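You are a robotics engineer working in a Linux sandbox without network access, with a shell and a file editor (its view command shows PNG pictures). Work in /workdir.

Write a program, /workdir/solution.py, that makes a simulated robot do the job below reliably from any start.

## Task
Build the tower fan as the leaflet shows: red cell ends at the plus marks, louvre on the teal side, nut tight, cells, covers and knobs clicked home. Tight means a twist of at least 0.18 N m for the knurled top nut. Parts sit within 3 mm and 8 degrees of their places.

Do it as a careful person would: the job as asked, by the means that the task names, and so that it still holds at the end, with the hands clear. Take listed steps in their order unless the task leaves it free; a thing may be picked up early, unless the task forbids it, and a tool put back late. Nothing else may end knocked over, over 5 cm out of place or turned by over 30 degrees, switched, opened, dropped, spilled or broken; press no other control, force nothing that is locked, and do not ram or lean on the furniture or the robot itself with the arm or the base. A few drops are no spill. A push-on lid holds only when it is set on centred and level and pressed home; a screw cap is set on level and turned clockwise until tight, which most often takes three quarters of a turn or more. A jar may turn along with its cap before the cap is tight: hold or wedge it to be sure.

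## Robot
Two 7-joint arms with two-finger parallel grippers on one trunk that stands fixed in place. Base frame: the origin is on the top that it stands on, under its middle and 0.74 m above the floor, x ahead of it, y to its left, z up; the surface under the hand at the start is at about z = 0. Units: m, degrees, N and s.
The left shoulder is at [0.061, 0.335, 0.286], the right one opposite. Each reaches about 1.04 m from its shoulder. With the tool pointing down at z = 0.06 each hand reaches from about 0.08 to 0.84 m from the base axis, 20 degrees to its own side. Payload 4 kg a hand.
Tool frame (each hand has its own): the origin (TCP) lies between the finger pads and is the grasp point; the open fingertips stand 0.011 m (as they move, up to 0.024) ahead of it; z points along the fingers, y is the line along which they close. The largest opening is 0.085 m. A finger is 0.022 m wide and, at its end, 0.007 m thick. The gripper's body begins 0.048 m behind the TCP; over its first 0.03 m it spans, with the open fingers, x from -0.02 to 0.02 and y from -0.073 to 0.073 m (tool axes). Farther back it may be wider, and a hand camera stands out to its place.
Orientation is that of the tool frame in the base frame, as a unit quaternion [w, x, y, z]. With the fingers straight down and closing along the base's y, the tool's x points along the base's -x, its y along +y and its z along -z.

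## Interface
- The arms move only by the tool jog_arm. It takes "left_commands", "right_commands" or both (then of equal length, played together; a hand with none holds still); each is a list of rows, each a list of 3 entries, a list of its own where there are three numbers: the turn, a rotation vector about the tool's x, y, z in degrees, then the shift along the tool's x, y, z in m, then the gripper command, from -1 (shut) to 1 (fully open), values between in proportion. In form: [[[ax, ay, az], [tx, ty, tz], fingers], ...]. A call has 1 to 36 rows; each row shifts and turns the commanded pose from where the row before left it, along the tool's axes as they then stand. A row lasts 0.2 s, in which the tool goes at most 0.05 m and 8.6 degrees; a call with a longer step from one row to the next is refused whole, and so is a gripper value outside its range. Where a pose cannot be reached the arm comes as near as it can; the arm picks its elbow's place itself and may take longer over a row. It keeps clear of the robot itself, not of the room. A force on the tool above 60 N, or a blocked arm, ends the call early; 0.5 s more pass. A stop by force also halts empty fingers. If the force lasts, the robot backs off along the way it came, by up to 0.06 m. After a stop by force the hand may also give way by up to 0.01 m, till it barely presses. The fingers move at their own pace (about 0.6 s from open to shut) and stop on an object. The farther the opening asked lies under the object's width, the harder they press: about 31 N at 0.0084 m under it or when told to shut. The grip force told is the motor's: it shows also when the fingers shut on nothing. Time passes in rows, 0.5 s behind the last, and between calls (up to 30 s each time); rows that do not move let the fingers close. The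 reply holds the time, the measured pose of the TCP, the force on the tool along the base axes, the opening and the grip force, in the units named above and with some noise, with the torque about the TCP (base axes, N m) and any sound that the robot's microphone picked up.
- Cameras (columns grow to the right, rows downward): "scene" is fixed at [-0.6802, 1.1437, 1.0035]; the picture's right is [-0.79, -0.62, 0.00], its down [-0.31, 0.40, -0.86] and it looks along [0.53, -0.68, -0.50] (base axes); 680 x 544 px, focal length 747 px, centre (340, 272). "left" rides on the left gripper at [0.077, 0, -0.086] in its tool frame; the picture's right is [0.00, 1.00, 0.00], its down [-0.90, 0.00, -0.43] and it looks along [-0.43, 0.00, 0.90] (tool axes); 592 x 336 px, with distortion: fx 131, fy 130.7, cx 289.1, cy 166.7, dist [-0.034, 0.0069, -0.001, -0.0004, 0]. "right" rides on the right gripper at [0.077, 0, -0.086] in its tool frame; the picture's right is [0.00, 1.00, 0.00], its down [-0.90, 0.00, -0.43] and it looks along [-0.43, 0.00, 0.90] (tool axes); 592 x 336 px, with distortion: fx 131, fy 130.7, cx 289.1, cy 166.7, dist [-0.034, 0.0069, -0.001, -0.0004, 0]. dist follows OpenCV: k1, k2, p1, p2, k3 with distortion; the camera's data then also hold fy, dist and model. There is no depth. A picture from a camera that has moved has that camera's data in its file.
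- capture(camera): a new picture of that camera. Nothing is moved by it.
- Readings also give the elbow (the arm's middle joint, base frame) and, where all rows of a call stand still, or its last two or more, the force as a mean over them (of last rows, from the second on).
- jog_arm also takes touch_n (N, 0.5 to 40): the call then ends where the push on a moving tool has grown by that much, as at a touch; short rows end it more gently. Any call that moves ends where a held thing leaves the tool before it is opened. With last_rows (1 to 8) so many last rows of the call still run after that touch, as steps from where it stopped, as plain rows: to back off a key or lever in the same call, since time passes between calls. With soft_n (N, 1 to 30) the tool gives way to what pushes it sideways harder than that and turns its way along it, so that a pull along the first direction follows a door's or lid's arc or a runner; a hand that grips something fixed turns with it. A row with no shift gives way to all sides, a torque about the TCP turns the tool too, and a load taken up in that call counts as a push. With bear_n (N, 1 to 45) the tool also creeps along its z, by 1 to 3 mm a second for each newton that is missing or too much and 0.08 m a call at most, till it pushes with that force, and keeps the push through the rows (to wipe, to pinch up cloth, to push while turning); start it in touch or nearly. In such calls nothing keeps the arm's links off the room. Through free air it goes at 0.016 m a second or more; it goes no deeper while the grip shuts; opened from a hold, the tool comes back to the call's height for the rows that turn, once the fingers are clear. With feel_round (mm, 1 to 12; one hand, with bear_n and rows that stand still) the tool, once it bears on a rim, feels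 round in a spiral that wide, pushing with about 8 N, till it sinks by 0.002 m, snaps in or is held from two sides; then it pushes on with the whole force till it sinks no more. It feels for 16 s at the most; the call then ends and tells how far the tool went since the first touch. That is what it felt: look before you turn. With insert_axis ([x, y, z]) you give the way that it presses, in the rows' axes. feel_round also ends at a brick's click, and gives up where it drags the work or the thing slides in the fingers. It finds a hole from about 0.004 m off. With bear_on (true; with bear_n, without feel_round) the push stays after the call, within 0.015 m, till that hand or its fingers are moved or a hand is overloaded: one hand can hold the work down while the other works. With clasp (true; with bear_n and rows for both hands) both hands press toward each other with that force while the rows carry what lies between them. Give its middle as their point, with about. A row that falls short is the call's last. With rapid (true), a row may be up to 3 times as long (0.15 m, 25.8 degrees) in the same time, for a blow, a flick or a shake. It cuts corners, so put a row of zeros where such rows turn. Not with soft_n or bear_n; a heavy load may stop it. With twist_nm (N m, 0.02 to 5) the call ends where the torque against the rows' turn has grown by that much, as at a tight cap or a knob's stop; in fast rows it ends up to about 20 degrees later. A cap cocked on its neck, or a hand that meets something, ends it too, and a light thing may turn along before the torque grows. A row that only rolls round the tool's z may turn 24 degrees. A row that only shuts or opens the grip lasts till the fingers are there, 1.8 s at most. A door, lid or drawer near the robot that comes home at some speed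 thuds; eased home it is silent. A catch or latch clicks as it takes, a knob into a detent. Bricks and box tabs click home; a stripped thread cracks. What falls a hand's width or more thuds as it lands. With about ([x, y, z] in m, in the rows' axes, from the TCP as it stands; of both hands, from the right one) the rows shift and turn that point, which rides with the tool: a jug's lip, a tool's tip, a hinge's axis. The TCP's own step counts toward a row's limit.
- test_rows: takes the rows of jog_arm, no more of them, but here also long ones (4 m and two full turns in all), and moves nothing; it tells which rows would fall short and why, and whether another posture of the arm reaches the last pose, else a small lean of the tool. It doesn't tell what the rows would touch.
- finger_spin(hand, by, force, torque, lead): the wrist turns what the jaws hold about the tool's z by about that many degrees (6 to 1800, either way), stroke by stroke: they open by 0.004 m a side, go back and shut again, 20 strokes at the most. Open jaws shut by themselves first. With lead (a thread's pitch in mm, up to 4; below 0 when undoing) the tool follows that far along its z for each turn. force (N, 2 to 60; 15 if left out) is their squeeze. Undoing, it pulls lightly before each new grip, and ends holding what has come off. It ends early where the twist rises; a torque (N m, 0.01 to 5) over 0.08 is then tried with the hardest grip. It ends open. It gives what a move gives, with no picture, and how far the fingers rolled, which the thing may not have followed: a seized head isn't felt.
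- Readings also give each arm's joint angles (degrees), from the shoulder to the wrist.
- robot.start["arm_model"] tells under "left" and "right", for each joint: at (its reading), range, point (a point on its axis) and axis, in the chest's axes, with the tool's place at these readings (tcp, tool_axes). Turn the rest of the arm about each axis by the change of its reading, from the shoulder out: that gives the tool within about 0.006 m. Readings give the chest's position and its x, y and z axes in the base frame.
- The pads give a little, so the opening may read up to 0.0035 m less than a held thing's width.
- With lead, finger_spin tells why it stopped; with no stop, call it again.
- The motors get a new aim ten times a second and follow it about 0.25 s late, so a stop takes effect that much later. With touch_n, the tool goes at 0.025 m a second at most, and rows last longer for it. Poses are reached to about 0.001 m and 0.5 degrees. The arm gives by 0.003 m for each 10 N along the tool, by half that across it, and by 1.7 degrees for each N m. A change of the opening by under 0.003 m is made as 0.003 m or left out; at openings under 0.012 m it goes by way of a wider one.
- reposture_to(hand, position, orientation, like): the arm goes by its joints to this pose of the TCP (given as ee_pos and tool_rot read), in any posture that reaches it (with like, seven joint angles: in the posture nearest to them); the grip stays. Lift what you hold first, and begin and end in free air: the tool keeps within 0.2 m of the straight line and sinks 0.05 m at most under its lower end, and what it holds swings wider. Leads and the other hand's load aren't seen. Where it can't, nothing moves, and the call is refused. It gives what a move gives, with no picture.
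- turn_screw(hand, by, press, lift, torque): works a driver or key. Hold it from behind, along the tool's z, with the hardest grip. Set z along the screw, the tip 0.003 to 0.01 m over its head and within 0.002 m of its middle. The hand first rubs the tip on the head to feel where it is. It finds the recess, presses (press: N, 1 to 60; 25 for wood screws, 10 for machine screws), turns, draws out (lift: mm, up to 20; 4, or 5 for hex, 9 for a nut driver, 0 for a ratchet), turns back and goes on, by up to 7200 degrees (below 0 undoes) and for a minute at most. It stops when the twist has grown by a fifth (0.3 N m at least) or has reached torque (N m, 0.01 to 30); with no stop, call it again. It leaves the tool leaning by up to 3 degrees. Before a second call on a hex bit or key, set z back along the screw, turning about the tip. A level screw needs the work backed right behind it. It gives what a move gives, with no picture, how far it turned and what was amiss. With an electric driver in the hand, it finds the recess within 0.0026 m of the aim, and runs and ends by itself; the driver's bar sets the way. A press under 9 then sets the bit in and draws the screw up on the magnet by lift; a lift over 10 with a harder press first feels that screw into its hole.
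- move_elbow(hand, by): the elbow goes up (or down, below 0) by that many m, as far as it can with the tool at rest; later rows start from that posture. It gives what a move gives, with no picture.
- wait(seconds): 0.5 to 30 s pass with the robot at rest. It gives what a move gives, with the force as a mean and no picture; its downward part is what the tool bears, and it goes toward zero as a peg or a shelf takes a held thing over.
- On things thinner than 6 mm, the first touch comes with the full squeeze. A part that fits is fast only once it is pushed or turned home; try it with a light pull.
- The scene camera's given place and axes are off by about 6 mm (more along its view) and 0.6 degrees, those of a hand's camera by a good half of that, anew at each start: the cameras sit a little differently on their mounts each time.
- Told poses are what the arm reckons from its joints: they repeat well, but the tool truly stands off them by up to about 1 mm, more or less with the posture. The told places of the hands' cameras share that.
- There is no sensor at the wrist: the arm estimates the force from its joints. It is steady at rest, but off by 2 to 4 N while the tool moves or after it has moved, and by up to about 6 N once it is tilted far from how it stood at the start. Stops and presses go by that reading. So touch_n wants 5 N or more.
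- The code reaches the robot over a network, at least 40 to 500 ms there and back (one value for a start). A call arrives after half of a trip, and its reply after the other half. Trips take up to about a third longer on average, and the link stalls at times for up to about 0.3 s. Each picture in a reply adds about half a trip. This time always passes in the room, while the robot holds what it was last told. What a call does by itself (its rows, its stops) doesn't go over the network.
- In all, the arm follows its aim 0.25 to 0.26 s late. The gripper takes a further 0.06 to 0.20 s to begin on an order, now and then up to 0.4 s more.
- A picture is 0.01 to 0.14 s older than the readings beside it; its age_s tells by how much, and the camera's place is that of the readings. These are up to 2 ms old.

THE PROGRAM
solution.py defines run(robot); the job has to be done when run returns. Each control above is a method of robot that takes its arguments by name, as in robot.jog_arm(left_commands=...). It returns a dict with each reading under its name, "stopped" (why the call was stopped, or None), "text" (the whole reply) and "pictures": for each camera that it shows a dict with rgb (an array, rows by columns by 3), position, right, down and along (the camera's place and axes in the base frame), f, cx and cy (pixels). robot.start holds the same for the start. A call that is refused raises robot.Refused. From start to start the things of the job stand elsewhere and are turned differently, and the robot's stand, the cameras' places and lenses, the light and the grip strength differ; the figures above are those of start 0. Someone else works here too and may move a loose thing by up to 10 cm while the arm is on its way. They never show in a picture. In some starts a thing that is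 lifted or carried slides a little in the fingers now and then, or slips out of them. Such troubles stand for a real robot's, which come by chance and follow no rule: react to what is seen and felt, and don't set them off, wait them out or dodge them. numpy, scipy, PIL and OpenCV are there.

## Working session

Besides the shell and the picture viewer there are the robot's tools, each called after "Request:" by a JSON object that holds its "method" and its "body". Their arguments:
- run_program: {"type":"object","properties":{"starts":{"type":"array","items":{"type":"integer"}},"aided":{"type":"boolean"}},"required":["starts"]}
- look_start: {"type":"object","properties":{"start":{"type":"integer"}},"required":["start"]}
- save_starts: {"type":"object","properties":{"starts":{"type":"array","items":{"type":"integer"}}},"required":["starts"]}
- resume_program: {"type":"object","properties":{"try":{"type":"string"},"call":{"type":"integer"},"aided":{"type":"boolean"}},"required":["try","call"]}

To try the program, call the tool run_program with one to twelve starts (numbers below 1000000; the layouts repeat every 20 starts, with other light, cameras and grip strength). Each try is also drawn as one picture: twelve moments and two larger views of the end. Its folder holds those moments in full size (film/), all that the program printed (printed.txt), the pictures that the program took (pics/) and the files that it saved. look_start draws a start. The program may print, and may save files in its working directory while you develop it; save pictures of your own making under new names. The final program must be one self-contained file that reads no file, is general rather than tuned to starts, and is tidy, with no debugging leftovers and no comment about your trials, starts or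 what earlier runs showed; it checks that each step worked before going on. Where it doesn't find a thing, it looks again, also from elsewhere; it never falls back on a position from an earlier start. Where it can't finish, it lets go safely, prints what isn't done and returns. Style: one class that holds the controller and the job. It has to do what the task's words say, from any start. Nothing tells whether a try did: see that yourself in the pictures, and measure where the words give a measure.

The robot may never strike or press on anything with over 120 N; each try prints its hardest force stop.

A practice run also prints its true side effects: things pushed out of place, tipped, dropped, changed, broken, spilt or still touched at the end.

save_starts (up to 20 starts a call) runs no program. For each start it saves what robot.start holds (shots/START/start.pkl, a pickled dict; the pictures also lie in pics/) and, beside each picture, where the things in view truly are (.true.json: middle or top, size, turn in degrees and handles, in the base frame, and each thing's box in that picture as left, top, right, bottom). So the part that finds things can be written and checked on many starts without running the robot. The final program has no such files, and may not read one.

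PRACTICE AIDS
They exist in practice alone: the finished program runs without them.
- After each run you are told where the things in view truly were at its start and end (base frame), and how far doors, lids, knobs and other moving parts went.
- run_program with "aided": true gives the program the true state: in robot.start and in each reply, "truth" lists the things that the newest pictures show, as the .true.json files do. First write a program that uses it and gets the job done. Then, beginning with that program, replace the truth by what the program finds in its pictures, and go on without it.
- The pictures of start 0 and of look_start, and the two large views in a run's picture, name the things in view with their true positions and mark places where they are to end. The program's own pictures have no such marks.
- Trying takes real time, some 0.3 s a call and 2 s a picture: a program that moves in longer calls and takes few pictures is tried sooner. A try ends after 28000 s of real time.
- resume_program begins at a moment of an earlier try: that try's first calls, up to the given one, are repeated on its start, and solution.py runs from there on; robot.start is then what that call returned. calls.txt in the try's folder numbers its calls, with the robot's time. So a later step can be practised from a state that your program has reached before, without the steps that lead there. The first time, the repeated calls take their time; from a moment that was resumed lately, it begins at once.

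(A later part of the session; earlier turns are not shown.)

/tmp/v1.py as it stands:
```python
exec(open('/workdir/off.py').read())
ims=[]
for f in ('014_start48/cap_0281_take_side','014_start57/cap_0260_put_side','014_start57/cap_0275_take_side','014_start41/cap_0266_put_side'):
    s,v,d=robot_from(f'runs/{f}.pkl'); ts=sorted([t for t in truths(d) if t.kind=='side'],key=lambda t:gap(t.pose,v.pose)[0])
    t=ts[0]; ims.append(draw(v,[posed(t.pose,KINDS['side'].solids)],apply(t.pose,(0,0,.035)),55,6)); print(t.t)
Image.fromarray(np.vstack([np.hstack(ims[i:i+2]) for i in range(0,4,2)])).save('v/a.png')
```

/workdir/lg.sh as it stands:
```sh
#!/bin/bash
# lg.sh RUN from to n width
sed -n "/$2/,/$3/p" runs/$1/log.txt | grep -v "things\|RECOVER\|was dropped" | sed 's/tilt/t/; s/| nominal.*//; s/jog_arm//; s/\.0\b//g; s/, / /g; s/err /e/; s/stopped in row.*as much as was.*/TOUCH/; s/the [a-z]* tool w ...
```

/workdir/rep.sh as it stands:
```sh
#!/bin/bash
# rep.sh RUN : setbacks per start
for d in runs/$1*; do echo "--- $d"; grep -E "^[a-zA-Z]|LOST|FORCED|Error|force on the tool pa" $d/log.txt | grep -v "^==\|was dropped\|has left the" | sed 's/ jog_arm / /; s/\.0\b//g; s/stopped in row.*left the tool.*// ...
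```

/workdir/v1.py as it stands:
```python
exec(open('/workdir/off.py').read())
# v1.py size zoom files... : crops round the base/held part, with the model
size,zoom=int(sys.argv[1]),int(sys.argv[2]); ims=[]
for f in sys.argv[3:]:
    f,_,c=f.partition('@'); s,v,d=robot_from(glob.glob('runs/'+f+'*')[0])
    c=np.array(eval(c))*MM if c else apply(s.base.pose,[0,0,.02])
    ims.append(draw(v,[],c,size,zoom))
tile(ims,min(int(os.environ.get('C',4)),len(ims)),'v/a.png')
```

Request:
{"method": "run_program", "body": {"starts": [127,128,129,130,131,132,133,134,135,136], "aided": true}}

```text
start 127: the program ran to its end; ended at 1333 s after 572 calls; force stops 0; side effects: none; picture: runs/023_start127/film.png
truly, at the start (base frame, m): tower base middle [0.155, -0.185, 0.076], turned 18.0 degrees; ring motor middle [0.095, 0.009, 0.009], turned -162.0 degrees; top plate middle [0.231, -0.489, 0.011], turned 23.0 degrees; impeller drum middle [0.433, -0.056, 0.016], turned 64.0 degrees; impeller drum middle [0.295, -0.145, 0.016], turned -177.0 degrees; impeller drum middle [0.271, 0.239, 0.016], turned -128.0 degrees; grooved side middle [0.365, -0.287, 0.065], turned 93.0 degrees; grooved side middle [0.367, -0.337, 0.065], turned -87.0 degrees; slatted louvre middle [0.35, -0.419, 0.065], turned -87.0 degrees; intake mesh middle [0.398, -0.417, 0.065], turned -87.0 degrees; tower cell middle [0.158, -0.039, 0.009], turned -68.0 degrees; cell cover middle [0.194, 0.149, 0.011], turned 83.0 degrees; fluted knob middle [0.169, -0.653, 0.007], turned -180.0 degrees; tower cell middle [0.24, -0.055, 0.009], turned -129.0 degrees; cell cover middle [0.326, 0.113, 0.011], turned 101.0 degrees; fluted knob middle [0.259, -0.696, 0.007], turned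 116.0 degrees
truly, at the end (base frame, m): tower base middle [0.16, -0.187, 0.076], turned 20.0 degrees; ring motor middle [0.159, -0.186, 0.023], turned -85.0 degrees; top plate middle [0.16, -0.187, 0.137], turned 20.0 degrees; impeller drum middle [0.16, -0.186, 0.112], turned 174.0 degrees; impeller drum middle [0.16, -0.187, 0.08], turned 158.0 degrees; impeller drum middle [0.16, -0.186, 0.048], turned -94.0 degrees; grooved side middle [0.187, -0.177, 0.073], turned 20.0 degrees; grooved side middle [0.132, -0.197, 0.073], turned -160.0 degrees; slatted louvre middle [0.168, -0.208, 0.073], turned -160.0 degrees; intake mesh middle [0.152, -0.166, 0.073], turned -160.0 degrees; knurled top nut middle [0.16, -0.187, 0.15], turned 157.0 degrees; cell cover middle [0.144, -0.143, 0.025], turned -160.0 degrees; fluted knob middle [0.135, -0.196, 0.147], turned -129.0 degrees; cell cover middle [0.175, -0.23, 0.025], turned -160.0 degrees; fluted knob middle [0.184, -0.178, 0.147], turned 132.0 degrees; carton of louvres middle [0.593, -0.525, 0.085], turned -89.0 degrees

start 128: the program ran to its end; ended at 1611 s after 752 calls; force stops 0; side effects: none; picture: runs/023_start128/film.png
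truly, at the start (base frame, m): tower base middle [0.394, -0.263, 0.076], turned -162.0 degrees; ring motor middle [0.381, -0.069, 0.009], turned 136.0 degrees; top plate middle [0.117, -0.18, 0.011], turned -91.0 degrees; impeller drum middle [0.158, -0.052, 0.016], turned 166.0 degrees; impeller drum middle [0.374, 0.095, 0.016], turned 161.0 degrees; impeller drum middle [0.111, 0.105, 0.016], turned 80.0 degrees; grooved side middle [0.342, -0.398, 0.065], turned 84.0 degrees; grooved side middle [0.337, -0.448, 0.065], turned -96.0 degrees; slatted louvre middle [0.306, -0.526, 0.065], turned -96.0 degrees; intake mesh middle [0.354, -0.531, 0.065], turned -96.0 degrees; knurled top nut middle [0.167, -0.496, 0.01], turned -175.0 degrees; tower cell middle [0.252, -0.142, 0.009], turned 94.0 degrees; cell cover middle [0.116, 0.182, 0.011], turned 131.0 degrees; fluted knob middle [0.252, -0.596, 0.007], turned 152.0 degrees; tower cell middle [0.306, -0.109, 0.009], turned -107.0 degrees; cell cover middle [0.395, 0.232, 0.011], turned -2.0 degrees
truly, at the end (base frame, m): tower base middle [0.377, -0.254, 0.076], turned -162.0 degrees; top plate middle [0.377, -0.254, 0.137], turned 17.0 degrees; grooved side middle [0.405, -0.245, 0.073], turned 18.0 degrees; grooved side middle [0.35, -0.263, 0.073], turned -162.0 degrees; intake mesh middle [0.384, -0.275, 0.073], turned 18.0 degrees; knurled top nut middle [0.377, -0.254, 0.15], turned -136.0 degrees; cell cover middle [0.363, -0.211, 0.025], turned 18.0 degrees; fluted knob middle [0.352, -0.262, 0.147], turned -160.0 degrees; cell cover middle [0.391, -0.298, 0.025], turned 18.0 degrees; fluted knob middle [0.402, -0.246, 0.147], turned 80.0 degrees; slotted block middle [0.334, -0.472, 0.012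], turned -97.0 degrees; carton of louvres middle [0.593, -0.525, 0.085], turned -89.0 degrees; carton of trim rings middle [0.599, 0.555, 0.055], turned -88.0 degrees

start 129: the program ran to its end; ended at 1552 s after 566 calls; force stops 0; side effects: none; picture: runs/023_start129/film.png
truly, at the start (base frame, m): tower base middle [0.198, -0.208, 0.076], turned 67.0 degrees; ring motor middle [0.41, -0.155, 0.009], turned 159.0 degrees; top plate middle [0.221, -0.413, 0.011], turned 4.0 degrees; impeller drum middle [0.253, 0.093, 0.016], turned -1.0 degrees; impeller drum middle [0.048, 0.155, 0.016], turned -73.0 degrees; impeller drum middle [0.36, 0.27, 0.016], turned 121.0 degrees; grooved side middle [0.402, -0.336, 0.065], turned 63.0 degrees; grooved side middle [0.379, -0.381, 0.065], turned -117.0 degrees; slatted louvre middle [0.323, -0.443, 0.065], turned -117.0 degrees; intake mesh middle [0.366, -0.465, 0.065], turned -117.0 degrees; knurled top nut middle [0.207, -0.531, 0.01], turned -54.0 degrees; tower cell middle [0.086, -0.087, 0.009], turned 21.0 degrees; cell cover middle [0.138, 0.063, 0.011], turned -39.0 degrees; fluted knob middle [0.261, -0.574, 0.007], turned 96.0 degrees; tower cell middle [0.236, -0.04, 0.009], turned -116.0 degrees; cell cover middle [0.274, 0.179, 0.011], turned 90.0 degrees
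truly, at the end (base frame, m): tower base middle [0.199, -0.209, 0.076], turned 67.0 degrees; top plate middle [0.199, -0.209, 0.137], turned 67.0 degrees; grooved side middle [0.21, -0.182, 0.073], turned 67.0 degrees; grooved side middle [0.187, -0.235, 0.073], turned -113.0 degrees; slatted louvre middle [0.219, -0.217, 0.073], turned 67.0 degrees; knurled top nut middle [0.199, -0.209, 0.15], turned -33.0 degrees; cell cover middle [0.241, -0.227, 0.025], turned 67.0 degrees; fluted knob middle [0.209, -0.185, 0.147], turned -167.0 degrees; cell cover middle [0.156, -0.191, 0.025], turned -113.0 degrees; fluted knob middle [0.188, -0.233, 0.147], turned 55.0 degrees; slotted block middle [0.367, -0.403, 0.012], turned -117.0 degrees; carton of louvres middle [0.593, -0.525, 0.085], turned -89.0 degrees; carton of trim rings middle [0.599, 0.555, 0.055], turned -88.0 degrees

start 130: the program ran to its end; ended at 1170 s after 554 calls; force stops 0; side effects: none; picture: runs/023_start130/film.png
truly, at the start (base frame, m): tower base middle [0.196, 0.023, 0.076], turned -28.0 degrees; ring motor middle [0.111, -0.216, 0.009], turned 176.0 degrees; top plate middle [0.214, -0.206, 0.011], turned 156.0 degrees; impeller drum middle [0.384, 0.079, 0.016], turned -66.0 degrees; impeller drum middle [0.148, 0.322, 0.016], turned -127.0 degrees; impeller drum middle [0.063, 0.224, 0.016], turned -145.0 degrees; grooved side middle [0.303, -0.307, 0.065], turned 117.0 degrees; grooved side middle [0.326, -0.351, 0.065], turned -63.0 degrees; slatted louvre middle [0.344, -0.433, 0.065], turned -63.0 degrees; intake mesh middle [0.386, -0.411, 0.065], turned -63.0 degrees; knurled top nut middle [0.051, -0.244, 0.01], turned -90.0 degrees; tower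 cell middle [-0.002, 0.177, 0.009], turned -64.0 degrees; cell cover middle [0.154, 0.23, 0.011], turned 111.0 degrees; fluted knob middle [0.159, -0.338, 0.007], turned -34.0 degrees; tower cell middle [0.253, 0.175, 0.009], turned -95.0 degrees; cell cover middle [0.197, 0.407, 0.011], turned 166.0 degrees
truly, at the end (base frame, m): tower base middle [0.201, 0.022, 0.076], turned -31.0 degrees; top plate middle [0.201, 0.023, 0.137], turned 149.0 degrees; grooved side middle [0.177, 0.037, 0.073], turned 149.0 degrees; grooved side middle [0.226, 0.008, 0.073], turned -31.0 degrees; slatted louvre middle [0.19, 0.003, 0.073], turned -31.0 degrees; knurled top nut middle [0.201, 0.022, 0.15], turned -155.0 degrees; cell cover middle [0.225, 0.062, 0.025], turned 149.0 degrees; fluted knob middle [0.223, 0.01, 0.147], turned -95.0 degrees; cell cover middle [0.177, -0.017, 0.025], turned 148.0 degrees; fluted knob middle [0.179, 0.036, 0.147], turned 77.0 degrees; carton of louvres middle [0.543, -0.375, 0.085], turned -89.0 degrees; carton of drums middle [0.543, 0.475, 0.055], turned -92.0 degrees; carton of covers middle [0.549, -0.565, 0.055], turned -88.0 degrees; slotted block middle [0.337, -0.374, 0.012], turned -63.0 degrees

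start 131: the program ran to its end; ended at 2971 s after 1246 calls; force stops 0; side effects: none; picture: runs/023_start131/film.png
truly, at the start (base frame, m): tower base middle [0.215, -0.206, 0.076], turned -9.0 degrees; ring motor middle [0.081, 0.202, 0.009], turned -4.0 degrees; top plate middle [0.066, -0.214, 0.011], turned 141.0 degrees; impeller drum middle [0.334, -0.187, 0.016], turned -23.0 degrees; impeller drum middle [0.111, 0.053, 0.016], turned -122.0 degrees; impeller drum middle [0.359, 0.274, 0.016], turned 104.0 degrees; grooved side middle [0.321, -0.382, 0.065], turned 81.0 degrees; grooved side middle [0.313, -0.431, 0.065], turned -99.0 degrees; slatted louvre middle [0.28, -0.508, 0.065], turned -99.0 degrees; intake mesh middle [0.327, -0.516, 0.065], turned -99.0 degrees; knurled top nut middle [0.213, -0.424, 0.01], turned 67.0 degrees; tower cell middle [0.164, -0.068, 0.009], turned -152.0 degrees; cell cover middle [0.191, 0.296, 0.011], turned 23.0 degrees; fluted knob middle [0.089, -0.534, 0.007], turned -125.0 degrees; tower cell middle [0.314, 0.0, 0.009], turned 134.0 degrees; cell cover middle [0.181, 0.184, 0.011], turned -67.0 degrees
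truly, at the end (base frame, m): tower base middle [0.216, -0.205, 0.076], turned -8.0 degrees; ring motor middle [0.216, -0.205, 0.023], turned 46.0 degrees; top plate middle [0.066, -0.214, 0.011], turned 141.0 degrees; impeller drum middle [0.215, -0.205, 0.08], turned -61.0 degrees; impeller drum middle [0.216, -0.205, 0.048], turned -55.0 degrees; impeller drum middle [0.216, -0.205, 0.112], turned 35.0 degrees; grooved side middle [0.245, -0.209, 0.073], turned -8.0 degrees; grooved side middle [0.212, -0.451, 0.017], turned 77.0 degrees; slatted louvre middle [0.28, -0.508, 0.065], turned -99.0 degrees; intake mesh middle [0.327, -0.516, 0.065], turned -99.0 degrees; knurled top nut middle [0.213, -0.423, 0.01], turned 67.0 degrees; cell cover middle [0.223, -0.16, 0.025], turned 172.0 degrees; fluted knob middle [0.089, -0.534, 0.007], turned -125.0 degrees; cell cover middle [0.209, -0.251, 0.025], turned -8.0 degrees; fluted knob middle [0.193, -0.654, 0.007], turned 51.0 degrees; carton of louvres middle [0.543, -0.475, 0.085], turned -89.0 degrees

start 132: the program ran to its end; ended at 1242 s after 543 calls; force stops 0; side effects: none; picture: runs/023_start132/film.png
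truly, at the start (base frame, m): tower base middle [0.251, 0.043, 0.076], turned 118.0 degrees; ring motor middle [0.145, 0.233, 0.009], turned 1.0 degrees; top plate middle [0.14, -0.189, 0.011], turned -96.0 degrees; impeller drum middle [0.185, 0.311, 0.016], turned 175.0 degrees; impeller drum middle [0.331, 0.51, 0.016], turned -145.0 degrees; impeller drum middle [0.029, 0.167, 0.016], turned -178.0 degrees; grooved side middle [0.314, -0.14, 0.065], turned 92.0 degrees; grooved side middle [0.316, -0.19, 0.065], turned -88.0 degrees; slatted louvre middle [0.297, -0.272, 0.065], turned -88.0 degrees; intake mesh middle [0.345, -0.27, 0.065], turned -88.0 degrees; knurled top nut middle [0.207, -0.237, 0.01], turned 22.0 degrees; tower cell middle [0.185, 0.16, 0.009], turned -27.0 degrees; cell cover middle [0.152, 0.432, 0.011], turned -156.0 degrees; fluted knob middle [0.1, -0.269, 0.007], turned -152.0 degrees; tower cell middle [0.298, 0.241, 0.009], turned -91.0 degrees; cell cover middle [0.335, 0.338, 0.011], turned -126.0 degrees
truly, at the end (base frame, m): tower base middle [0.252, 0.044, 0.076], turned 118.0 degrees; top plate middle [0.252, 0.043, 0.137], turned -62.0 degrees; grooved side middle [0.238, 0.069, 0.073], turned 118.0 degrees; grooved side middle [0.265, 0.018, 0.073], turned -62.0 degrees; slatted louvre middle [0.272, 0.054, 0.073], turned -62.0 degrees; intake mesh middle [0.232, 0.033, 0.073], turned -62.0 degrees; knurled top nut middle [0.252, 0.044, 0.15], turned -10.0 degrees; cell cover middle [0.293, 0.065, 0.025], turned 118.0 degrees; fluted knob middle [0.265, 0.02, 0.147], turned 84.0 degrees; cell cover middle [0.211, 0.022, 0.025], turned 118.0 degrees; fluted knob middle [0.24, 0.066, 0.147], turned -134.0 degrees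; carton of covers middle [0.549, -0.465, 0.055], turned -88.0 degrees; carton of drums middle [0.543, 0.575, 0.055], turned -92.0 degrees; carton of ring motors middle [0.549, 0.385, 0.07], turned -91.0 degrees; carton of louvres middle [0.543, -0.275, 0.085], turned -89.0 degrees

start 133: the program crashed; ended at 5942 s after 2993 calls; force stops 0; side effects: none; picture: runs/023_start133/film.png
truly, at the start (base frame, m): tower base middle [0.25, -0.214, 0.076], turned 101.0 degrees; ring motor middle [0.182, -0.333, 0.009], turned 170.0 degrees; top plate middle [0.389, -0.289, 0.011], turned -170.0 degrees; impeller drum middle [0.403, -0.206, 0.016], turned -9.0 degrees; impeller drum middle [0.393, -0.131, 0.016], turned 162.0 degrees; impeller drum middle [0.311, 0.024, 0.016], turned 107.0 degrees; grooved side middle [0.328, -0.402, 0.065], turned 91.0 degrees; grooved side middle [0.329, -0.452, 0.065], turned -89.0 degrees; slatted louvre middle [0.309, -0.533, 0.065], turned -89.0 degrees; intake mesh middle [0.357, -0.533, 0.065], turned -89.0 degrees; knurled top nut middle [0.188, -0.507, 0.01], turned 144.0 degrees; tower cell middle [0.091, -0.063, 0.009], turned -150.0 degrees; cell cover middle [0.194, 0.036, 0.011], turned -30.0 degrees; fluted knob middle [0.118, -0.553, 0.007], turned -61.0 degrees; tower cell middle [0.312, -0.088, 0.009], turned 73.0 degrees; cell cover middle [0.342, 0.14, 0.011], turned 13.0 degrees
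truly, at the end (base frame, m): tower base middle [0.25, -0.214, 0.076], turned 101.0 degrees; top plate middle [0.389, -0.289, 0.011], turned -170.0 degrees; impeller drum middle [0.251, -0.214, 0.112], turned -58.0 degrees; impeller drum middle [0.25, -0.214, 0.08], turned 143.0 degrees; impeller drum middle [0.25, -0.214, 0.048], turned 100.0 degrees; grooved side middle [0.256, -0.242, 0.073], turned -79.0 degrees; grooved side middle [0.245, -0.186, 0.073], turned 101.0 degrees; slatted louvre middle [0.272, -0.21, 0.073], turned -79.0 degrees; intake mesh middle [0.228, -0.219, 0.073], turned 101.0 degrees; knurled top nut middle [0.188, -0.507, 0.01], turned 144.0 degrees; cell cover middle [0.295, -0.205, 0.025], turned 101.0 degrees; fluted knob middle [0.118, -0.553, 0.007], turned -61.0 degrees; cell cover middle [0.205, -0.223, 0.025], turned -79.0 degrees; fluted knob middle [0.105, -0.618, 0.007], turned 34.0 degrees; carton of drums middle [0.593, 0.325, 0.055], turned -92.0 degrees; carton of ring motors middle [0.599, 0.135, 0.07], turned -91.0 degrees
Traceback (most recent call last):
  File "solution.py", line 2215, in run
    try: s.build(); print('END',s.robot.calls,s.state['clock'])
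         ~~~~~~~^^
  File "solution.py", line 2103, in build
    self.persist(todo[0].name, self.build_in, todo[0])
    ~~~~~~~~~~~~^^^^^^^^^^^^^^^^^^^^^^^^^^^^^^^^^^^^^^
  File "solution.py", line 2212, in persist
    print('==',name,'call',self.robot.calls,'clock',self.state['clock'],'cpu',round(time.process_time())); return FanBuilder.persist(self,name,*a)
                                                                                                                  ~~~~~~~~~~~~~~~~~~^^^^^^^^^^^^^^
  File "solution.py", line 2080, in persist
    return action(*arguments)
  File "solution.py", line 2023, in build_in
    self.fetch(step)
    ~~~~~~~~~~^^^^^^
  File "solution.py", line 1880, in fetch
    if self.take(steady, [seat]):
       ~~~~~~~~~^^^^^^^^^^^^^^^^
  File "solution.py", line 2191, in take
    self.tag='take_'+parts[0].kind; return FanBuilder.take(self,parts,*a,**k)
                     ~~~~~^^^
IndexError: list index out of range

start 134: the program ran to its end; ended at 2263 s after 1017 calls; force stops 0; side effects: none; picture: runs/023_start134/film.png
truly, at the start (base frame, m): tower base middle [0.212, -0.212, 0.076], turned 175.0 degrees; ring motor middle [0.023, 0.23, 0.009], turned 164.0 degrees; top plate middle [0.21, -0.563, 0.011], turned 27.0 degrees; impeller drum middle [0.092, 0.038, 0.016], turned 31.0 degrees; impeller drum middle [0.099, 0.127, 0.016], turned 21.0 degrees; impeller drum middle [0.346, 0.093, 0.016], turned -172.0 degrees; grooved side middle [0.205, -0.328, 0.065], turned 75.0 degrees; grooved side middle [0.192, -0.376, 0.065], turned -105.0 degrees; slatted louvre middle [0.151, -0.449, 0.065], turned -105.0 degrees; intake mesh middle [0.197, -0.461, 0.065], turned -105.0 degrees; knurled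 top nut middle [-0.046, -0.318, 0.01], turned -15.0 degrees; tower cell middle [-0.038, 0.093, 0.009], turned -96.0 degrees; cell cover middle [0.197, 0.025, 0.011], turned -171.0 degrees; fluted knob middle [-0.097, -0.448, 0.007], turned 11.0 degrees; tower cell middle [0.214, -0.057, 0.009], turned -167.0 degrees; cell cover middle [0.177, 0.2, 0.011], turned 159.0 degrees
truly, at the end (base frame, m): tower base middle [0.213, -0.213, 0.076], turned 175.0 degrees; top plate middle [0.213, -0.213, 0.137], turned -6.0 degrees; impeller drum middle [0.213, -0.213, 0.112], turned 72.0 degrees; impeller drum middle [0.212, -0.213, 0.048], turned 73.0 degrees; impeller drum middle [0.213, -0.213, 0.08], turned -43.0 degrees; grooved side middle [0.242, -0.215, 0.073], turned -5.0 degrees; grooved side middle [0.184, -0.21, 0.073], turned 175.0 degrees; slatted louvre middle [0.215, -0.19, 0.073], turned -5.0 degrees; intake mesh middle [0.21, -0.235, 0.073], turned -5.0 degrees; knurled top nut middle [0.213, -0.213, 0.15], turned 44.0 degrees; cell cover middle [0.217, -0.167, 0.025], turned -5.0 degrees; fluted knob middle [0.239, -0.216, 0.147], turned 13.0 degrees; cell cover middle [0.209, -0.259, 0.025], turned 175.0 degrees; fluted knob middle [0.187, -0.211, 0.147], turned 116.0 degrees; carton of louvres middle [0.493, -0.425, 0.085], turned -89.0 degrees; carton of drums middle [0.493, 0.425, 0.055], turned -92.0 degrees

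start 135: the program ran to its end; ended at 1338 s after 566 calls; force stops 0; side effects: none; picture: runs/023_start135/film.png
truly, at the start (base frame, m): tower base middle [0.202, -0.027, 0.076], turned -96.0 degrees; ring motor middle [0.261, 0.423, 0.009], turned -168.0 degrees; top plate middle [0.059, -0.452, 0.011], turned 85.0 degrees; impeller drum middle [0.066, 0.14, 0.016], turned -33.0 degrees; impeller drum middle [0.42, 0.093, 0.016], turned 82.0 degrees; impeller drum middle [0.342, 0.344, 0.016], turned 164.0 degrees; grooved side middle [0.313, -0.171, 0.065], turned 120.0 degrees; grooved side middle [0.337, -0.214, 0.065], turned -60.0 degrees; slatted louvre middle [0.359, -0.295, 0.065], turned -60.0 degrees; intake mesh middle [0.4, -0.272, 0.065], turned -60.0 degrees; knurled top nut middle [0.234, -0.214, 0.01], turned -102.0 degrees; tower cell middle [0.332, 0.11, 0.009], turned 8.0 degrees; cell cover middle [0.224, 0.199, 0.011], turned -18.0 degrees; fluted knob middle [0.259, -0.388, 0.007], turned 55.0 degrees; tower cell middle [0.311, 0.177, 0.009], turned -79.0 degrees; cell cover middle [0.196, 0.328, 0.011], turned -107.0 degrees
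truly, at the end (base frame, m): tower base middle [0.195, -0.031, 0.076], turned -94.0 degrees; top plate middle [0.195, -0.031, 0.137], turned -94.0 degrees; grooved side middle [0.197, -0.002, 0.073], turned 86.0 degrees; grooved side middle [0.193, -0.06, 0.073], turned -94.0 degrees; slatted louvre middle [0.173, -0.029, 0.073], turned 86.0 degrees; intake mesh middle [0.217, -0.032, 0.073], turned -94.0 degrees; knurled top nut middle [0.195, -0.031, 0.15], turned -133.0 degrees; cell cover middle [0.149, -0.027, 0.025], turned 85.0 degrees; fluted knob middle [0.193, -0.057, 0.147], turned 156.0 degrees; cell cover middle [0.241, -0.034, 0.025], turned 86.0 degrees; fluted knob middle [0.197, -0.005, 0.147], turned -46.0 degrees; carton of drums middle [0.593, 0.525, 0.055], turned -92.0 degrees; carton of covers middle [0.599, -0.515, 0.055], turned -88.0 degrees; carton of louvres middle [0.593, -0.325, 0.085], turned -89.0 degrees

start 136: the program ran to its end; ended at 1248 s after 588 calls; force stops 0; side effects: none; picture: runs/023_start136/film.png
truly, at the start (base frame, m): tower base middle [0.19, -0.077, 0.076], turned 86.0 degrees; ring motor middle [0.342, 0.161, 0.009], turned -9.0 degrees; top plate middle [0.347, -0.214, 0.011], turned 72.0 degrees; impeller drum middle [0.19, 0.056, 0.016], turned 38.0 degrees; impeller drum middle [0.367, 0.066, 0.016], turned -89.0 degrees; impeller drum middle [0.085, 0.147, 0.016], turned 177.0 degrees; grooved side middle [0.383, -0.336, 0.065], turned 68.0 degrees; grooved side middle [0.364, -0.383, 0.065], turned -112.0 degrees; slatted louvre middle [0.313, -0.449, 0.065], turned -112.0 degrees; intake mesh middle [0.358, -0.468, 0.065], turned -112.0 degrees; knurled top nut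 middle [-0.031, -0.326, 0.01], turned -33.0 degrees; tower cell middle [0.198, 0.131, 0.009], turned -15.0 degrees; cell cover middle [0.201, 0.208, 0.011], turned 121.0 degrees; fluted knob middle [0.137, -0.33, 0.007], turned -130.0 degrees; tower cell middle [0.315, -0.019, 0.009], turned 103.0 degrees; cell cover middle [0.371, 0.291, 0.011], turned -97.0 degrees
truly, at the end (base frame, m): tower base middle [0.191, -0.077, 0.076], turned 86.0 degrees; top plate middle [0.191, -0.076, 0.137], turned 85.0 degrees; grooved side middle [0.193, -0.048, 0.073], turned 86.0 degrees; grooved side middle [0.189, -0.106, 0.073], turned -94.0 degrees; slatted louvre middle [0.213, -0.079, 0.073], turned -94.0 degrees; intake mesh middle [0.168, -0.075, 0.073], turned -94.0 degrees; knurled top nut middle [0.191, -0.077, 0.15], turned 33.0 degrees; cell cover middle [0.237, -0.08, 0.025], turned -95.0 degrees; fluted knob middle [0.189, -0.102, 0.147], turned 120.0 degrees; cell cover middle [0.145, -0.073, 0.025], turned 86.0 degrees; fluted knob middle [0.193, -0.051, 0.147], turned 23.0 degrees; slotted block middle [0.354, -0.406, 0.012], turned -112.0 degrees; carton of louvres middle [0.593, -0.425, 0.085], turned -89.0 degrees; carton of drums middle [0.593, 0.425, 0.055], turned -92.0 degrees
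```

```bash
cd /workdir && ./rep.sh 023 100 | head -90; grep -h SHORT runs/023*/log.txt | cut -c1-260 | head
```

```text
--- runs/023_start127
END 572 1332.9
--- runs/023_start128
LOST 561 [327, -454, 209] after 9.5 s  heard: thud stopped in row 8 (right hand): the held thing l
END 752 1611.2
--- runs/023_start129
END 566 1551.8
--- runs/023_start130
END 554 1169.8
--- runs/023_start131
LOST 329 [311, -400, 237] after 11.9 s  
11 second side: the side cannot be reached
Not done: second side, louvre, mesh, top plate, nut, first knob, second knob
END 1246 2970.4
--- runs/023_start132
END 543 1241.7
--- runs/023_start133
LOST 275 [314, -82, 75] after 6.5 s  
LOST 709 [185, -342, 74] after 6.4 s  
LOST 1022 [190, -340, 73] after 6.7 s  
ring motor: the left arm finds no free way
2 ring motor: there is no way to put the motor down
2 ring motor: the right arm finds no free way
LOST 2078 [196, -149, 215] after 13.1 s  heard: thud stopped in row 9 (left hand): the held thing 
top plate: the plate cannot be reached
Traceback (most recent call last):
IndexError: list index out of range
--- runs/023_start134
LOST 467 [84, -144, 197] after 12.4 s  heard: thud stopped in row 10 (left hand): the held thing l
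LOST 789 reposture_to [264, -310, 212] after 14.3 s heard: thud stopped (right hand): the held thi
END 1017 2262.5
--- runs/023_start135
END 566 1338.2
--- runs/023_start136
END 588 1248.2
```

```bash
cd /workdir && ./lg.sh 023_start131 "== second side" "END" 22 170; grep -m2 things runs/023_start131/log.txt | tail -1; ls runs/023_start131 | grep close | head -12; ./lg.sh 023_start133 "== ring motor" "Traceback" 150 130 "tower\|hold\|  #"
```

```text
== second side call 317 clock 716.7 cpu 46
  rack 323 0.71 moved [-0.4 0.2 -0.2] 
  aim 323 side [0.71 0.7] [] moved [-0.2 0.1 -0.2] e[0.7 -0.2 0.3] yaw -0.3 t 0.2/0
  grasp right pitch 12 / 12 [314 -431 65] w 54 70 cost 1.1
  LOST 329  [311 -400 237] after 11.9 s  stopped in row 4 (right hand): the held thing left the tool; the comm
second side: the side has left the fingers
  INSPECT 413 side [212 -450 10] sup 1.15 ([213 -451 18] e[0.6 -0 1] yaw 0.5 t 90.1/90)
  BRING_OUT 413 [([213 -451 18] 90)]
second side: the side cannot be reached
  INSPECT 496 side [211 -450 10] sup 1.11 ([213 -451 18] e[0.5 0.3 0.8] yaw 0.9 t 90.3/90)
  BRING_OUT 496 [([213 -451 18] 90)]
second side: the side cannot be reached
  INSPECT 580 side [212 -450 10] sup 1.12 ([212 -451 18] e[0.5 0.4 0.8] yaw 1 t 90.3/90)
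  BRING_OUT 580 [([212 -451 18] 90)]
second side: the side cannot be reached
  INSPECT 661 side [212 -450 10] sup 1.11 ([212 -451 18] e[0.5 0.3 0.7] yaw 0.8 t 90.2/90)
  BRING_OUT 661 [([212 -451 18] 90)]
second side: the side cannot be reached
  INSPECT 745 side [211 -450 10] sup 1.14 ([212 -451 18] e[0.3 0.1 1.1] yaw 0.6 t 90.2/90)
  BRING_OUT 745 [([212 -451 18] 90)]
second side: the side cannot be reached
  INSPECT 829 side [212 -450 10] sup 1.14 ([212 -451 18] e[0.5 0.1 0.9] yaw 0.3 t 90/90)
  things base(216,-205) rack(309,-457) louvre(280,-509) mesh(327,-516) plate(65,-213) knob(89,-535) knob(193,-654) nut(213,-423) side(213,-451,t90) MISSING []
cap_0390_close.pkl
cap_0397_close.pkl
cap_0402_close.pkl
cap_0406_close.pkl
cap_0411_close.pkl
cap_0470_close.pkl
cap_0477_close.pkl
cap_0484_close.pkl
cap_0488_close.pkl
cap_0494_close.pkl
cap_0552_close.pkl
cap_0560_close.pkl
== ring motor call 701 clock 1407.4 cpu 231
  aim 705 motor [0.81 0.81] [0.75 0.75 0.24] moved [-0.9 0.3 0] e[0.4 -0.3 -0.5] yaw 0 t 0/0
  grasp right pitch -42 / -42 [182 -333 9] w 40 56 cost 2.4
  LOST 709  [185 -342 74] after 6.4 s  stopped in row 4 (right hand): the held thing left the tool; the comm
ring motor: the motor has left the fingers
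  INSPECT 769 plate [493 -112 10] sup 0.00 False
  INSPECT 796 plate [251 -215 137] sup 0.53 ([251 -217 38] e[-137.6 72 27.4] yaw -89.2 t 2.2/0)
  INSPECT 827 plate [251 -217 38] sup 0.29 ([249 -215 34] e[-140.3 74.3 22.7] yaw -88.4 t 3.9/0)
  INSPECT 858 plate [330 -478 137] sup 0.14 ([335 -460 86] e[-54.3 -170.6 75.1] yaw -68.2 t 84.6/0)
  INSPECT 888 plate [226 -289 10] sup 0.37 ([246 -201 24] e[-142.5 87.6 13.4] yaw -88.8 t 0/0)
  INSPECT 922 plate [246 -201 24] sup 0.39 ([251 -213 24] e[-138.3 75.9 13.4] yaw -89.2 t 0/0)
  INSPECT 949 plate [481 104 10] sup 0.23 ([512 1 125] e[123.3 289.6 113.9] yaw 12.9 t 67.6/0)
  INSPECT 982 plate [214 -154 10] sup 0.11 ([131 -246 178] e[-257.5 43.2 167.5] yaw -4.4 t 23.9/0)
  INSPECT 1012 motor [187 -333 10] sup 0.80 ([185 -333 9] e[-0.8 -1.1 -0.5] yaw 0 t 0/0)
  aim 1018 motor [0.79 0.79] [0.73 0.73 0.24] moved [1.4 0.1 0] e[0.6 -0.9 -0.5] yaw 0 t 0/0
  grasp right pitch -42 / -42 [187 -333 9] w 40 56 cost 2.3
  LOST 1022  [190 -340 73] after 6.7 s  stopped in row 3 (right hand): the held thing left the tool; the comm
ring motor: the motor has left the fingers
  INSPECT 1106 plate [251 -213 137] sup 0.46 ([250 -217 35] e[-138.7 71.5 24.2] yaw -89.2 t 2.5/0)
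  INSPECT 1138 plate [250 -217 35] sup 0.45 ([250 -209 35] e[-138.8 79.8 23.5] yaw -89.2 t 2.2/0)
  INSPECT 1168 plate [330 -478 137] sup 0.11 ([331 -458 62] e[-58.1 -168.6 50.5] yaw -64.6 t 90/0)
  INSPECT 1182 plate [495 -27 10] sup 0.42 ([473 -115 29] e[83.6 174 18.4] yaw -16.3 t 37/0)
  INSPECT 1199 plate [473 -115 29] sup 0.38 ([479 -199 27] e[90.4 89.8 16.2] yaw 76.5 t 115.4/0)
  INSPECT 1230 plate [264 -150 137] sup 0.42 ([251 -202 35] e[-138.2 87.1 24.1] yaw -89.6 t 14.9/0)
  INSPECT 1260 plate [251 -202 35] sup 0.40 ([247 -205 36] e[-142.3 83.7 25.1] yaw -89.2 t 1.9/0)
  INSPECT 1282 plate [475 -691 10] sup 0.13 ([393 -736 183] e[3.5 -447.4 172.3] yaw -36.9 t 14.2/0)
  INSPECT 1315 plate [173 -248 10] sup 0.37 ([251 -216 24] e[-138.1 72.5 13.4] yaw -89 t 0/0)
  INSPECT 1348 plate [251 -216 24] sup 0.33 ([248 -198 24] e[-141.1 91 13.4] yaw -89.2 t 0/0)
  INSPECT 1376 motor [191 -334 10] sup 0.79 ([189 -334 9] e[-1.2 -0.5 -0.5] yaw 0 t 0/0)
  BRING_OUT 1376 [([189 -334 9] 0)]
  aim 1380 motor [0.83 0.82] [0.7 0.7 0.2] moved [0.2 -0.1 0] e[-1 -0.6 -0.5] yaw 0 t 0/0
  grasp left pitch -24 / -24 [189 -334 9] w 40 56 cost 1.9
ring motor: the left arm finds no free way
ring motor: there is no way to put the motor down
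ring motor: there is no way to put the motor down
  set down motor [270 180 9] e[80 513 -0.5] yaw 0 t 0/0
  REFUSED 1440 reposture_to [-9 -228 280] [-159 -39 30 130 18 85 27] None posture_to was refused: it found no way there; nothing m
  REFUSED 1443 reposture_to [-9 -228 280] [-159 -39 30 130 18 85 27] None posture_to was refused: it found no way there; nothing m
  REFUSED 1447 reposture_to [-9 -228 280] [-159 -39 30 130 18 85 27] None posture_to was refused: it found no way there; nothing m
  REFUSED 1450 reposture_to [-9 -228 280] [-159 -39 30 130 18 85 27] None posture_to was refused: it found no way there; nothing m
  INSPECT 1487 plate [250 -209 137] sup 0.39 ([249 -211 34] e[-140.4 78.1 22.7] yaw -88.8 t 3.6/0)
  INSPECT 1517 plate [249 -211 34] sup 0.39 ([248 -212 35] e[-141.1 76.6 24.1] yaw -88.8 t 6.1/0)
  INSPECT 1547 plate [330 -478 137] sup 0.10 ([333 -460 86] e[-56.2 -170.7 75.4] yaw -72.1 t 84.2/0)
  INSPECT 1578 plate [266 -150 137] sup 0.45 ([249 -211 37] e[-140.5 78.1 26.1] yaw -89.9 t 4.6/0)
  INSPECT 1607 plate [249 -211 37] sup 0.39 ([248 -212 36] e[-140.6 76.8 24.8] yaw -89.3 t 5.8/0)
  INSPECT 1635 plate [165 -229 10] sup 0.30 ([243 -178 38] e[-145.8 110.8 27.2] yaw 1 t 106.4/0)
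  INSPECT 1656 plate [489 -692 10] sup 0.13 ([460 -621 168] e[71.3 -332 156.8] yaw -6 t 65.4/0)
  INSPECT 1686 plate [326 -386 137] sup 0.30 ([243 -262 49] e[-146.5 27.4 38.2] yaw -36.8 t 91.7/0)
  INSPECT 1716 motor [270 180 10] sup 1.00 ([270 180 9] e[0.9 -0.4 -0.5] yaw 0 t 0/0)
  BRING_OUT 1716 [([270 180 9] 0)]
ring motor: the right arm finds no free way
ring motor: the right arm finds no free way
  REFUSED 1740 reposture_to [-3 280 280] [-150 -41 19 133 12 87 -29] None posture_to was refused: it found no way there; nothing m
  REFUSED 1743 reposture_to [-3 280 280] [-150 -41 19 133 12 87 -29] None posture_to was refused: it found no way there; nothing m
  REFUSED 1746 reposture_to [-3 280 280] [-150 -41 19 133 12 87 -29] None posture_to was refused: it found no way there; nothing m
  REFUSED 1749 reposture_to [-3 280 280] [-150 -41 19 133 12 87 -29] None posture_to was refused: it found no way there; nothing m
  INSPECT 1809 plate [248 -212 137] sup 0.40 ([250 -217 36] e[-139.4 71.5 25.3] yaw -88 t 4.8/0)
  INSPECT 1838 plate [250 -217 36] sup 0.35 ([252 -215 24] e[-137.4 73.8 13.4] yaw -89.3 t 0/0)
  INSPECT 1867 plate [330 -478 137] sup 0.06 ([327 -404 67] e[-62.3 -115.2 56.3] yaw -53.3 t 91.1/0)
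  INSPECT 1901 plate [264 -151 137] sup 0.39 ([250 -212 33] e[-139.1 77 21.6] yaw -88.5 t 10.8/0)
  INSPECT 1932 plate [250 -212 33] sup 0.34 ([251 -213 24] e[-138.2 76.2 13.4] yaw -88.4 t 0/0)
  INSPECT 1962 plate [164 -235 10] sup 0.34 ([249 -214 40] e[-140.1 75.1 28.5] yaw -88.1 t 5.6/0)
  INSPECT 1993 plate [249 -214 40] sup 0.43 ([247 -211 35] e[-141.5 77.6 24.4] yaw -89 t 1.8/0)
  INSPECT 2008 plate [500 -689 10] sup 0.16 ([519 -597 37] e[130.1 -307.7 26.5] yaw -59.9 t 90/0)
  INSPECT 2043 plate [455 -29 10] sup 0.38 ([469 -119 33] e[80.4 170.3 22] yaw 77.7 t 77.9/0)
  INSPECT 2063 plate [469 -119 33] sup 0.41 ([490 -201 11] e[101.3 88.1 -0] yaw 78 t 0/0)
  BRING_OUT 2063 [([269 180 9] 0)]
  aim 2069 motor [0.85 0.85] [0.66 0.66 0.2] moved [-1 -0.8 0] e[-0.7 -0.7 -0.5] yaw 0 t 0/0
  grasp left pitch -24 / -24 [268 179 9] w 40 56 cost 1.5
  REFUSED 2075 reposture_to [354 -90 260] [63 23 -24 115 -101 -58 -27] motor posture_to was refused: it found no way there; nothin
  REFUSED 2076 reposture_to [450 -20 302] [32 9 -22 124 -84 -21 7] motor posture_to was refused: it found no way there; nothing mo
  REFUSED 2077 reposture_to [305 12 185] [57 11 -12 134 -110 -24 6] motor posture_to was refused: it found no way there; nothing m
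  LOST 2078  [196 -149 215] after 13.1 s  heard: thud stopped in row 9 (left hand): the held thing left the too
ring motor: the motor has left the fingers
  INSPECT 2161 plate [247 -211 137] sup 0.37 ([250 -219 35] e[-139.2 70.2 24.5] yaw -87.5 t 5.4/0)
  INSPECT 2191 plate [250 -219 35] sup 0.35 ([248 -221 24] e[-140.8 68.3 13.4] yaw 1.4 t 0/0)
  INSPECT 2223 plate [330 -478 137] sup 0.21 ([330 -458 62] e[-59.4 -168.8 50.5] yaw -82.7 t 90/0)
  INSPECT 2257 plate [267 -152 137] sup 0.41 ([250 -212 36] e[-139.3 77 25.1] yaw -89 t 3.1/0)
  INSPECT 2291 plate [250 -212 36] sup 0.31 ([238 -223 24] e[-151.1 66.3 13.4] yaw 2 t 0/0)
  INSPECT 2320 plate [215 -161 137] sup 0.44 ([251 -213 24] e[-138.4 75.8 13.4] yaw -88.4 t 0/0)
  INSPECT 2355 plate [251 -213 24] sup 0.36 ([247 -198 24] e[-142.1 91.2 13.4] yaw -88.3 t 0/0)
  INSPECT 2375 plate [489 -690 10] sup 0.22 ([480 -762 158] e[90.5 -472.6 147.1] yaw 45 t 66/0)
  INSPECT 2384 plate [487 -384 10] sup 0.00 False
  INSPECT 2418 motor [189 -159 10] sup 0.84 ([208 -142 20] e[-1.4 -1 0] yaw 0 t 90.9/90)
  aim 2426 motor [0.6] [] moved [1.4 0.8 -0] e[0 -0.2 0] yaw 0 t 90.9/90
  grasp right pitch 56 / -35 [209 -141 20] w 40 56 cost 2.2
  home 22
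== first drum call 2445 clock 4906.4 cpu 895
  aim 2452 drum [0.6 0.6] [0.65 0.66 0.25] moved [-1.4 -1.8 0] e[-0.9 -1.7 -0.5] yaw 0 t 0/0
  grasp left pitch -35 / -35 [310 22 16] w 39 55 cost 0.9
  home 47.6
== second drum call 2469 clock 4946.1 cpu 896
  aim 2473 drum [0.64 0.64] [0.68 0.68 0.29] moved [-0.2 0.3 0] e[0.5 -0.5 -0.5] yaw 0 t 0/0
  grasp left pitch -35 / -35 [393 -132 16] w 39 55 cost 1
  home 79.6
== third drum call 2492 clock 4984.3 cpu 897
  aim 2498 drum [0.64 0.64] [0.68 0.68 0.22] moved [-0.2 -0.1 0] e[1.3 -0.6 -0.5] yaw 0 t 0/0
  grasp right pitch -35 / -35 [404 -207 16] w 39 55 cost 1.4
  home 111.4
== first side call 2516 clock 5026.2 cpu 898
  rack 2520 0.63 moved [-0.5 -0.2 -0.1] 
  aim 2520 side [0.63 0.6] [] moved [-0.2 -0.1 -0] e[0.7 -0.9 -0] yaw -0.3 t 0.1/0
  grasp right pitch 0 / 0 [330 -453 65] w 54 70 cost 0.8
  home 73
  pressed side 14 excess 0.8 clicked False
== second side call 2549 clock 5089 cpu 899
  rack 2554 0.76 moved [0.5 0.2 0.1] 
  aim 2554 side [0.76 0.83] [] moved [0.3 0 0.2] e[1.1 -1 0.1] yaw -0.1 t 0.3/0
  grasp right pitch 12 / 12 [329 -403 65] w 54 70 cost 0.9
  home 72.8
  pressed side 14 excess 0.5 clicked False
== louvre call 2585 clock 5156.8 cpu 900
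  rack 2590 0.75 moved [0.2 -0.4 0.1] 
  aim 2590 louvre [0.75 0.7] [] moved [-0.8 -0.5 -0.2] e[0.2 -1.6 -0.7] yaw -0.7 t 3.3/3
  grasp right pitch -3 / 0 [309 -535 64] w 55 71 cost 0.5
  home 72.4
  pressed louvre 14 excess -0.8 clicked False
== mesh call 2617 clock 5209.7 cpu 901
  rack 2621 0.77 moved [0.1 0.1 0.1] 
  aim 2621 mesh [0.77 0.79] [] moved [-0.1 0.2 0.2] e[0.7 -0.9 -0.2] yaw -0.5 t 2.7/3
  grasp right pitch 9 / 12 [358 -534 65] w 55 71 cost 0.7
  home 72.5
  pressed mesh 14 excess -0.8 clicked False
== top plate call 2648 clock 5265.5 cpu 902
  BRING_OUT 2648 [([247 -198 24] 0)]
top plate: the plate cannot be reached
  INSPECT 2733 plate [247 -198 137] sup 0.30 ([237 -171 39] e[-152.4 118.3 27.7] yaw 1.4 t 77.5/0)
  INSPECT 2765 plate [237 -171 39] sup 0.27 ([238 -164 51] e[-151.4 125.2 40] yaw 45.2 t 90/0)
  INSPECT 2793 plate [330 -478 137] sup 0.09 ([457 -377 105] e[67.5 -88 94.3] yaw 9.5 t 93.4/0)
  INSPECT 2808 plate [495 -28 10] sup 0.40 ([456 -107 38] e[66.6 181.5 27.1] yaw -46.7 t 52.3/0)
  INSPECT 2839 plate [456 -107 38] sup 0.47 ([473 -118 33] e[83.8 170.9 21.7] yaw 78.2 t 69.4/0)
  INSPECT 2868 plate [269 -150 137] sup 0.31 ([262 -260 54] e[-126.5 29.1 42.6] yaw -50.4 t 82.4/0)
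  INSPECT 2905 plate [262 -260 54] sup 0.29 ([243 -161 56] e[-146.5 127.7 45] yaw 9.6 t 107.6/0)
  INSPECT 2934 plate [164 -233 10] sup 0.21 ([245 -164 114] e[-144.1 125.2 103] yaw 50.1 t 90.6/0)
  INSPECT 2966 plate [472 363 10] sup 0.31 ([374 317 187] e[-15 605.7 175.7] yaw 79 t 17/0)
  INSPECT 2993 plate [374 317 187] sup 0.33 ([373 432 29] e[-16.1 721.2 18.2] yaw -9.8 t 87.7/0)
Traceback (most recent call last):
```

```bash
cd /workdir && export OMP_NUM_THREADS=1 OPENBLAS_NUM_THREADS=1; C=3 python v1.py 66 3 023_start131/cap_0390@[212,-451,18] 023_start131/cap_0397@[212,-451,18] 023_start131/cap_0402@[212,-451,18] 023_start131/cap_0406@[212,-451,18] 023_start131/cap_0411@[212,-451,18]; grep -h "LOST" runs/0{16,19,20,23}*/log.txt | cut -c1-75 | awk '{print $3,$6,$8,$10,$11}' | tr '\n' ';'
```

```text
jog_arm 61.0] 24.6 stopped in;jog_arm 213.0] 11.9 heard: thud;jog_arm 178.0] 10.3 heard: thud;jog_arm 268.0] 11.5 heard: thud;jog_arm 139.0] 8.8 heard: thud;jog_arm 185.0] 13.7 heard: thud;jog_arm 193.0] 12.3 heard: thud;jog_arm 141.0] 7.8 stopped in;jog_arm 133.0] 9.8 heard: thud;jog_arm 181.0] 9.7 heard: thud;jog_arm 196.0] 14.0 stopped in;jog_arm 188.0] 10.5 heard: thud;jog_arm 209.0] 9.5 heard: thud;jog_arm 237.0] 11.9 stopped in;jog_arm 75.0] 6.5 stopped in;jog_arm 74.0] 6.4 stopped in;jog_arm 73.0] 6.7 stopped in;jog_arm 215.0] 13.1 heard: thud;jog_arm 197.0] 12.4 heard: thud;reposture_to 212.0] 14.3 heard: thud;
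```

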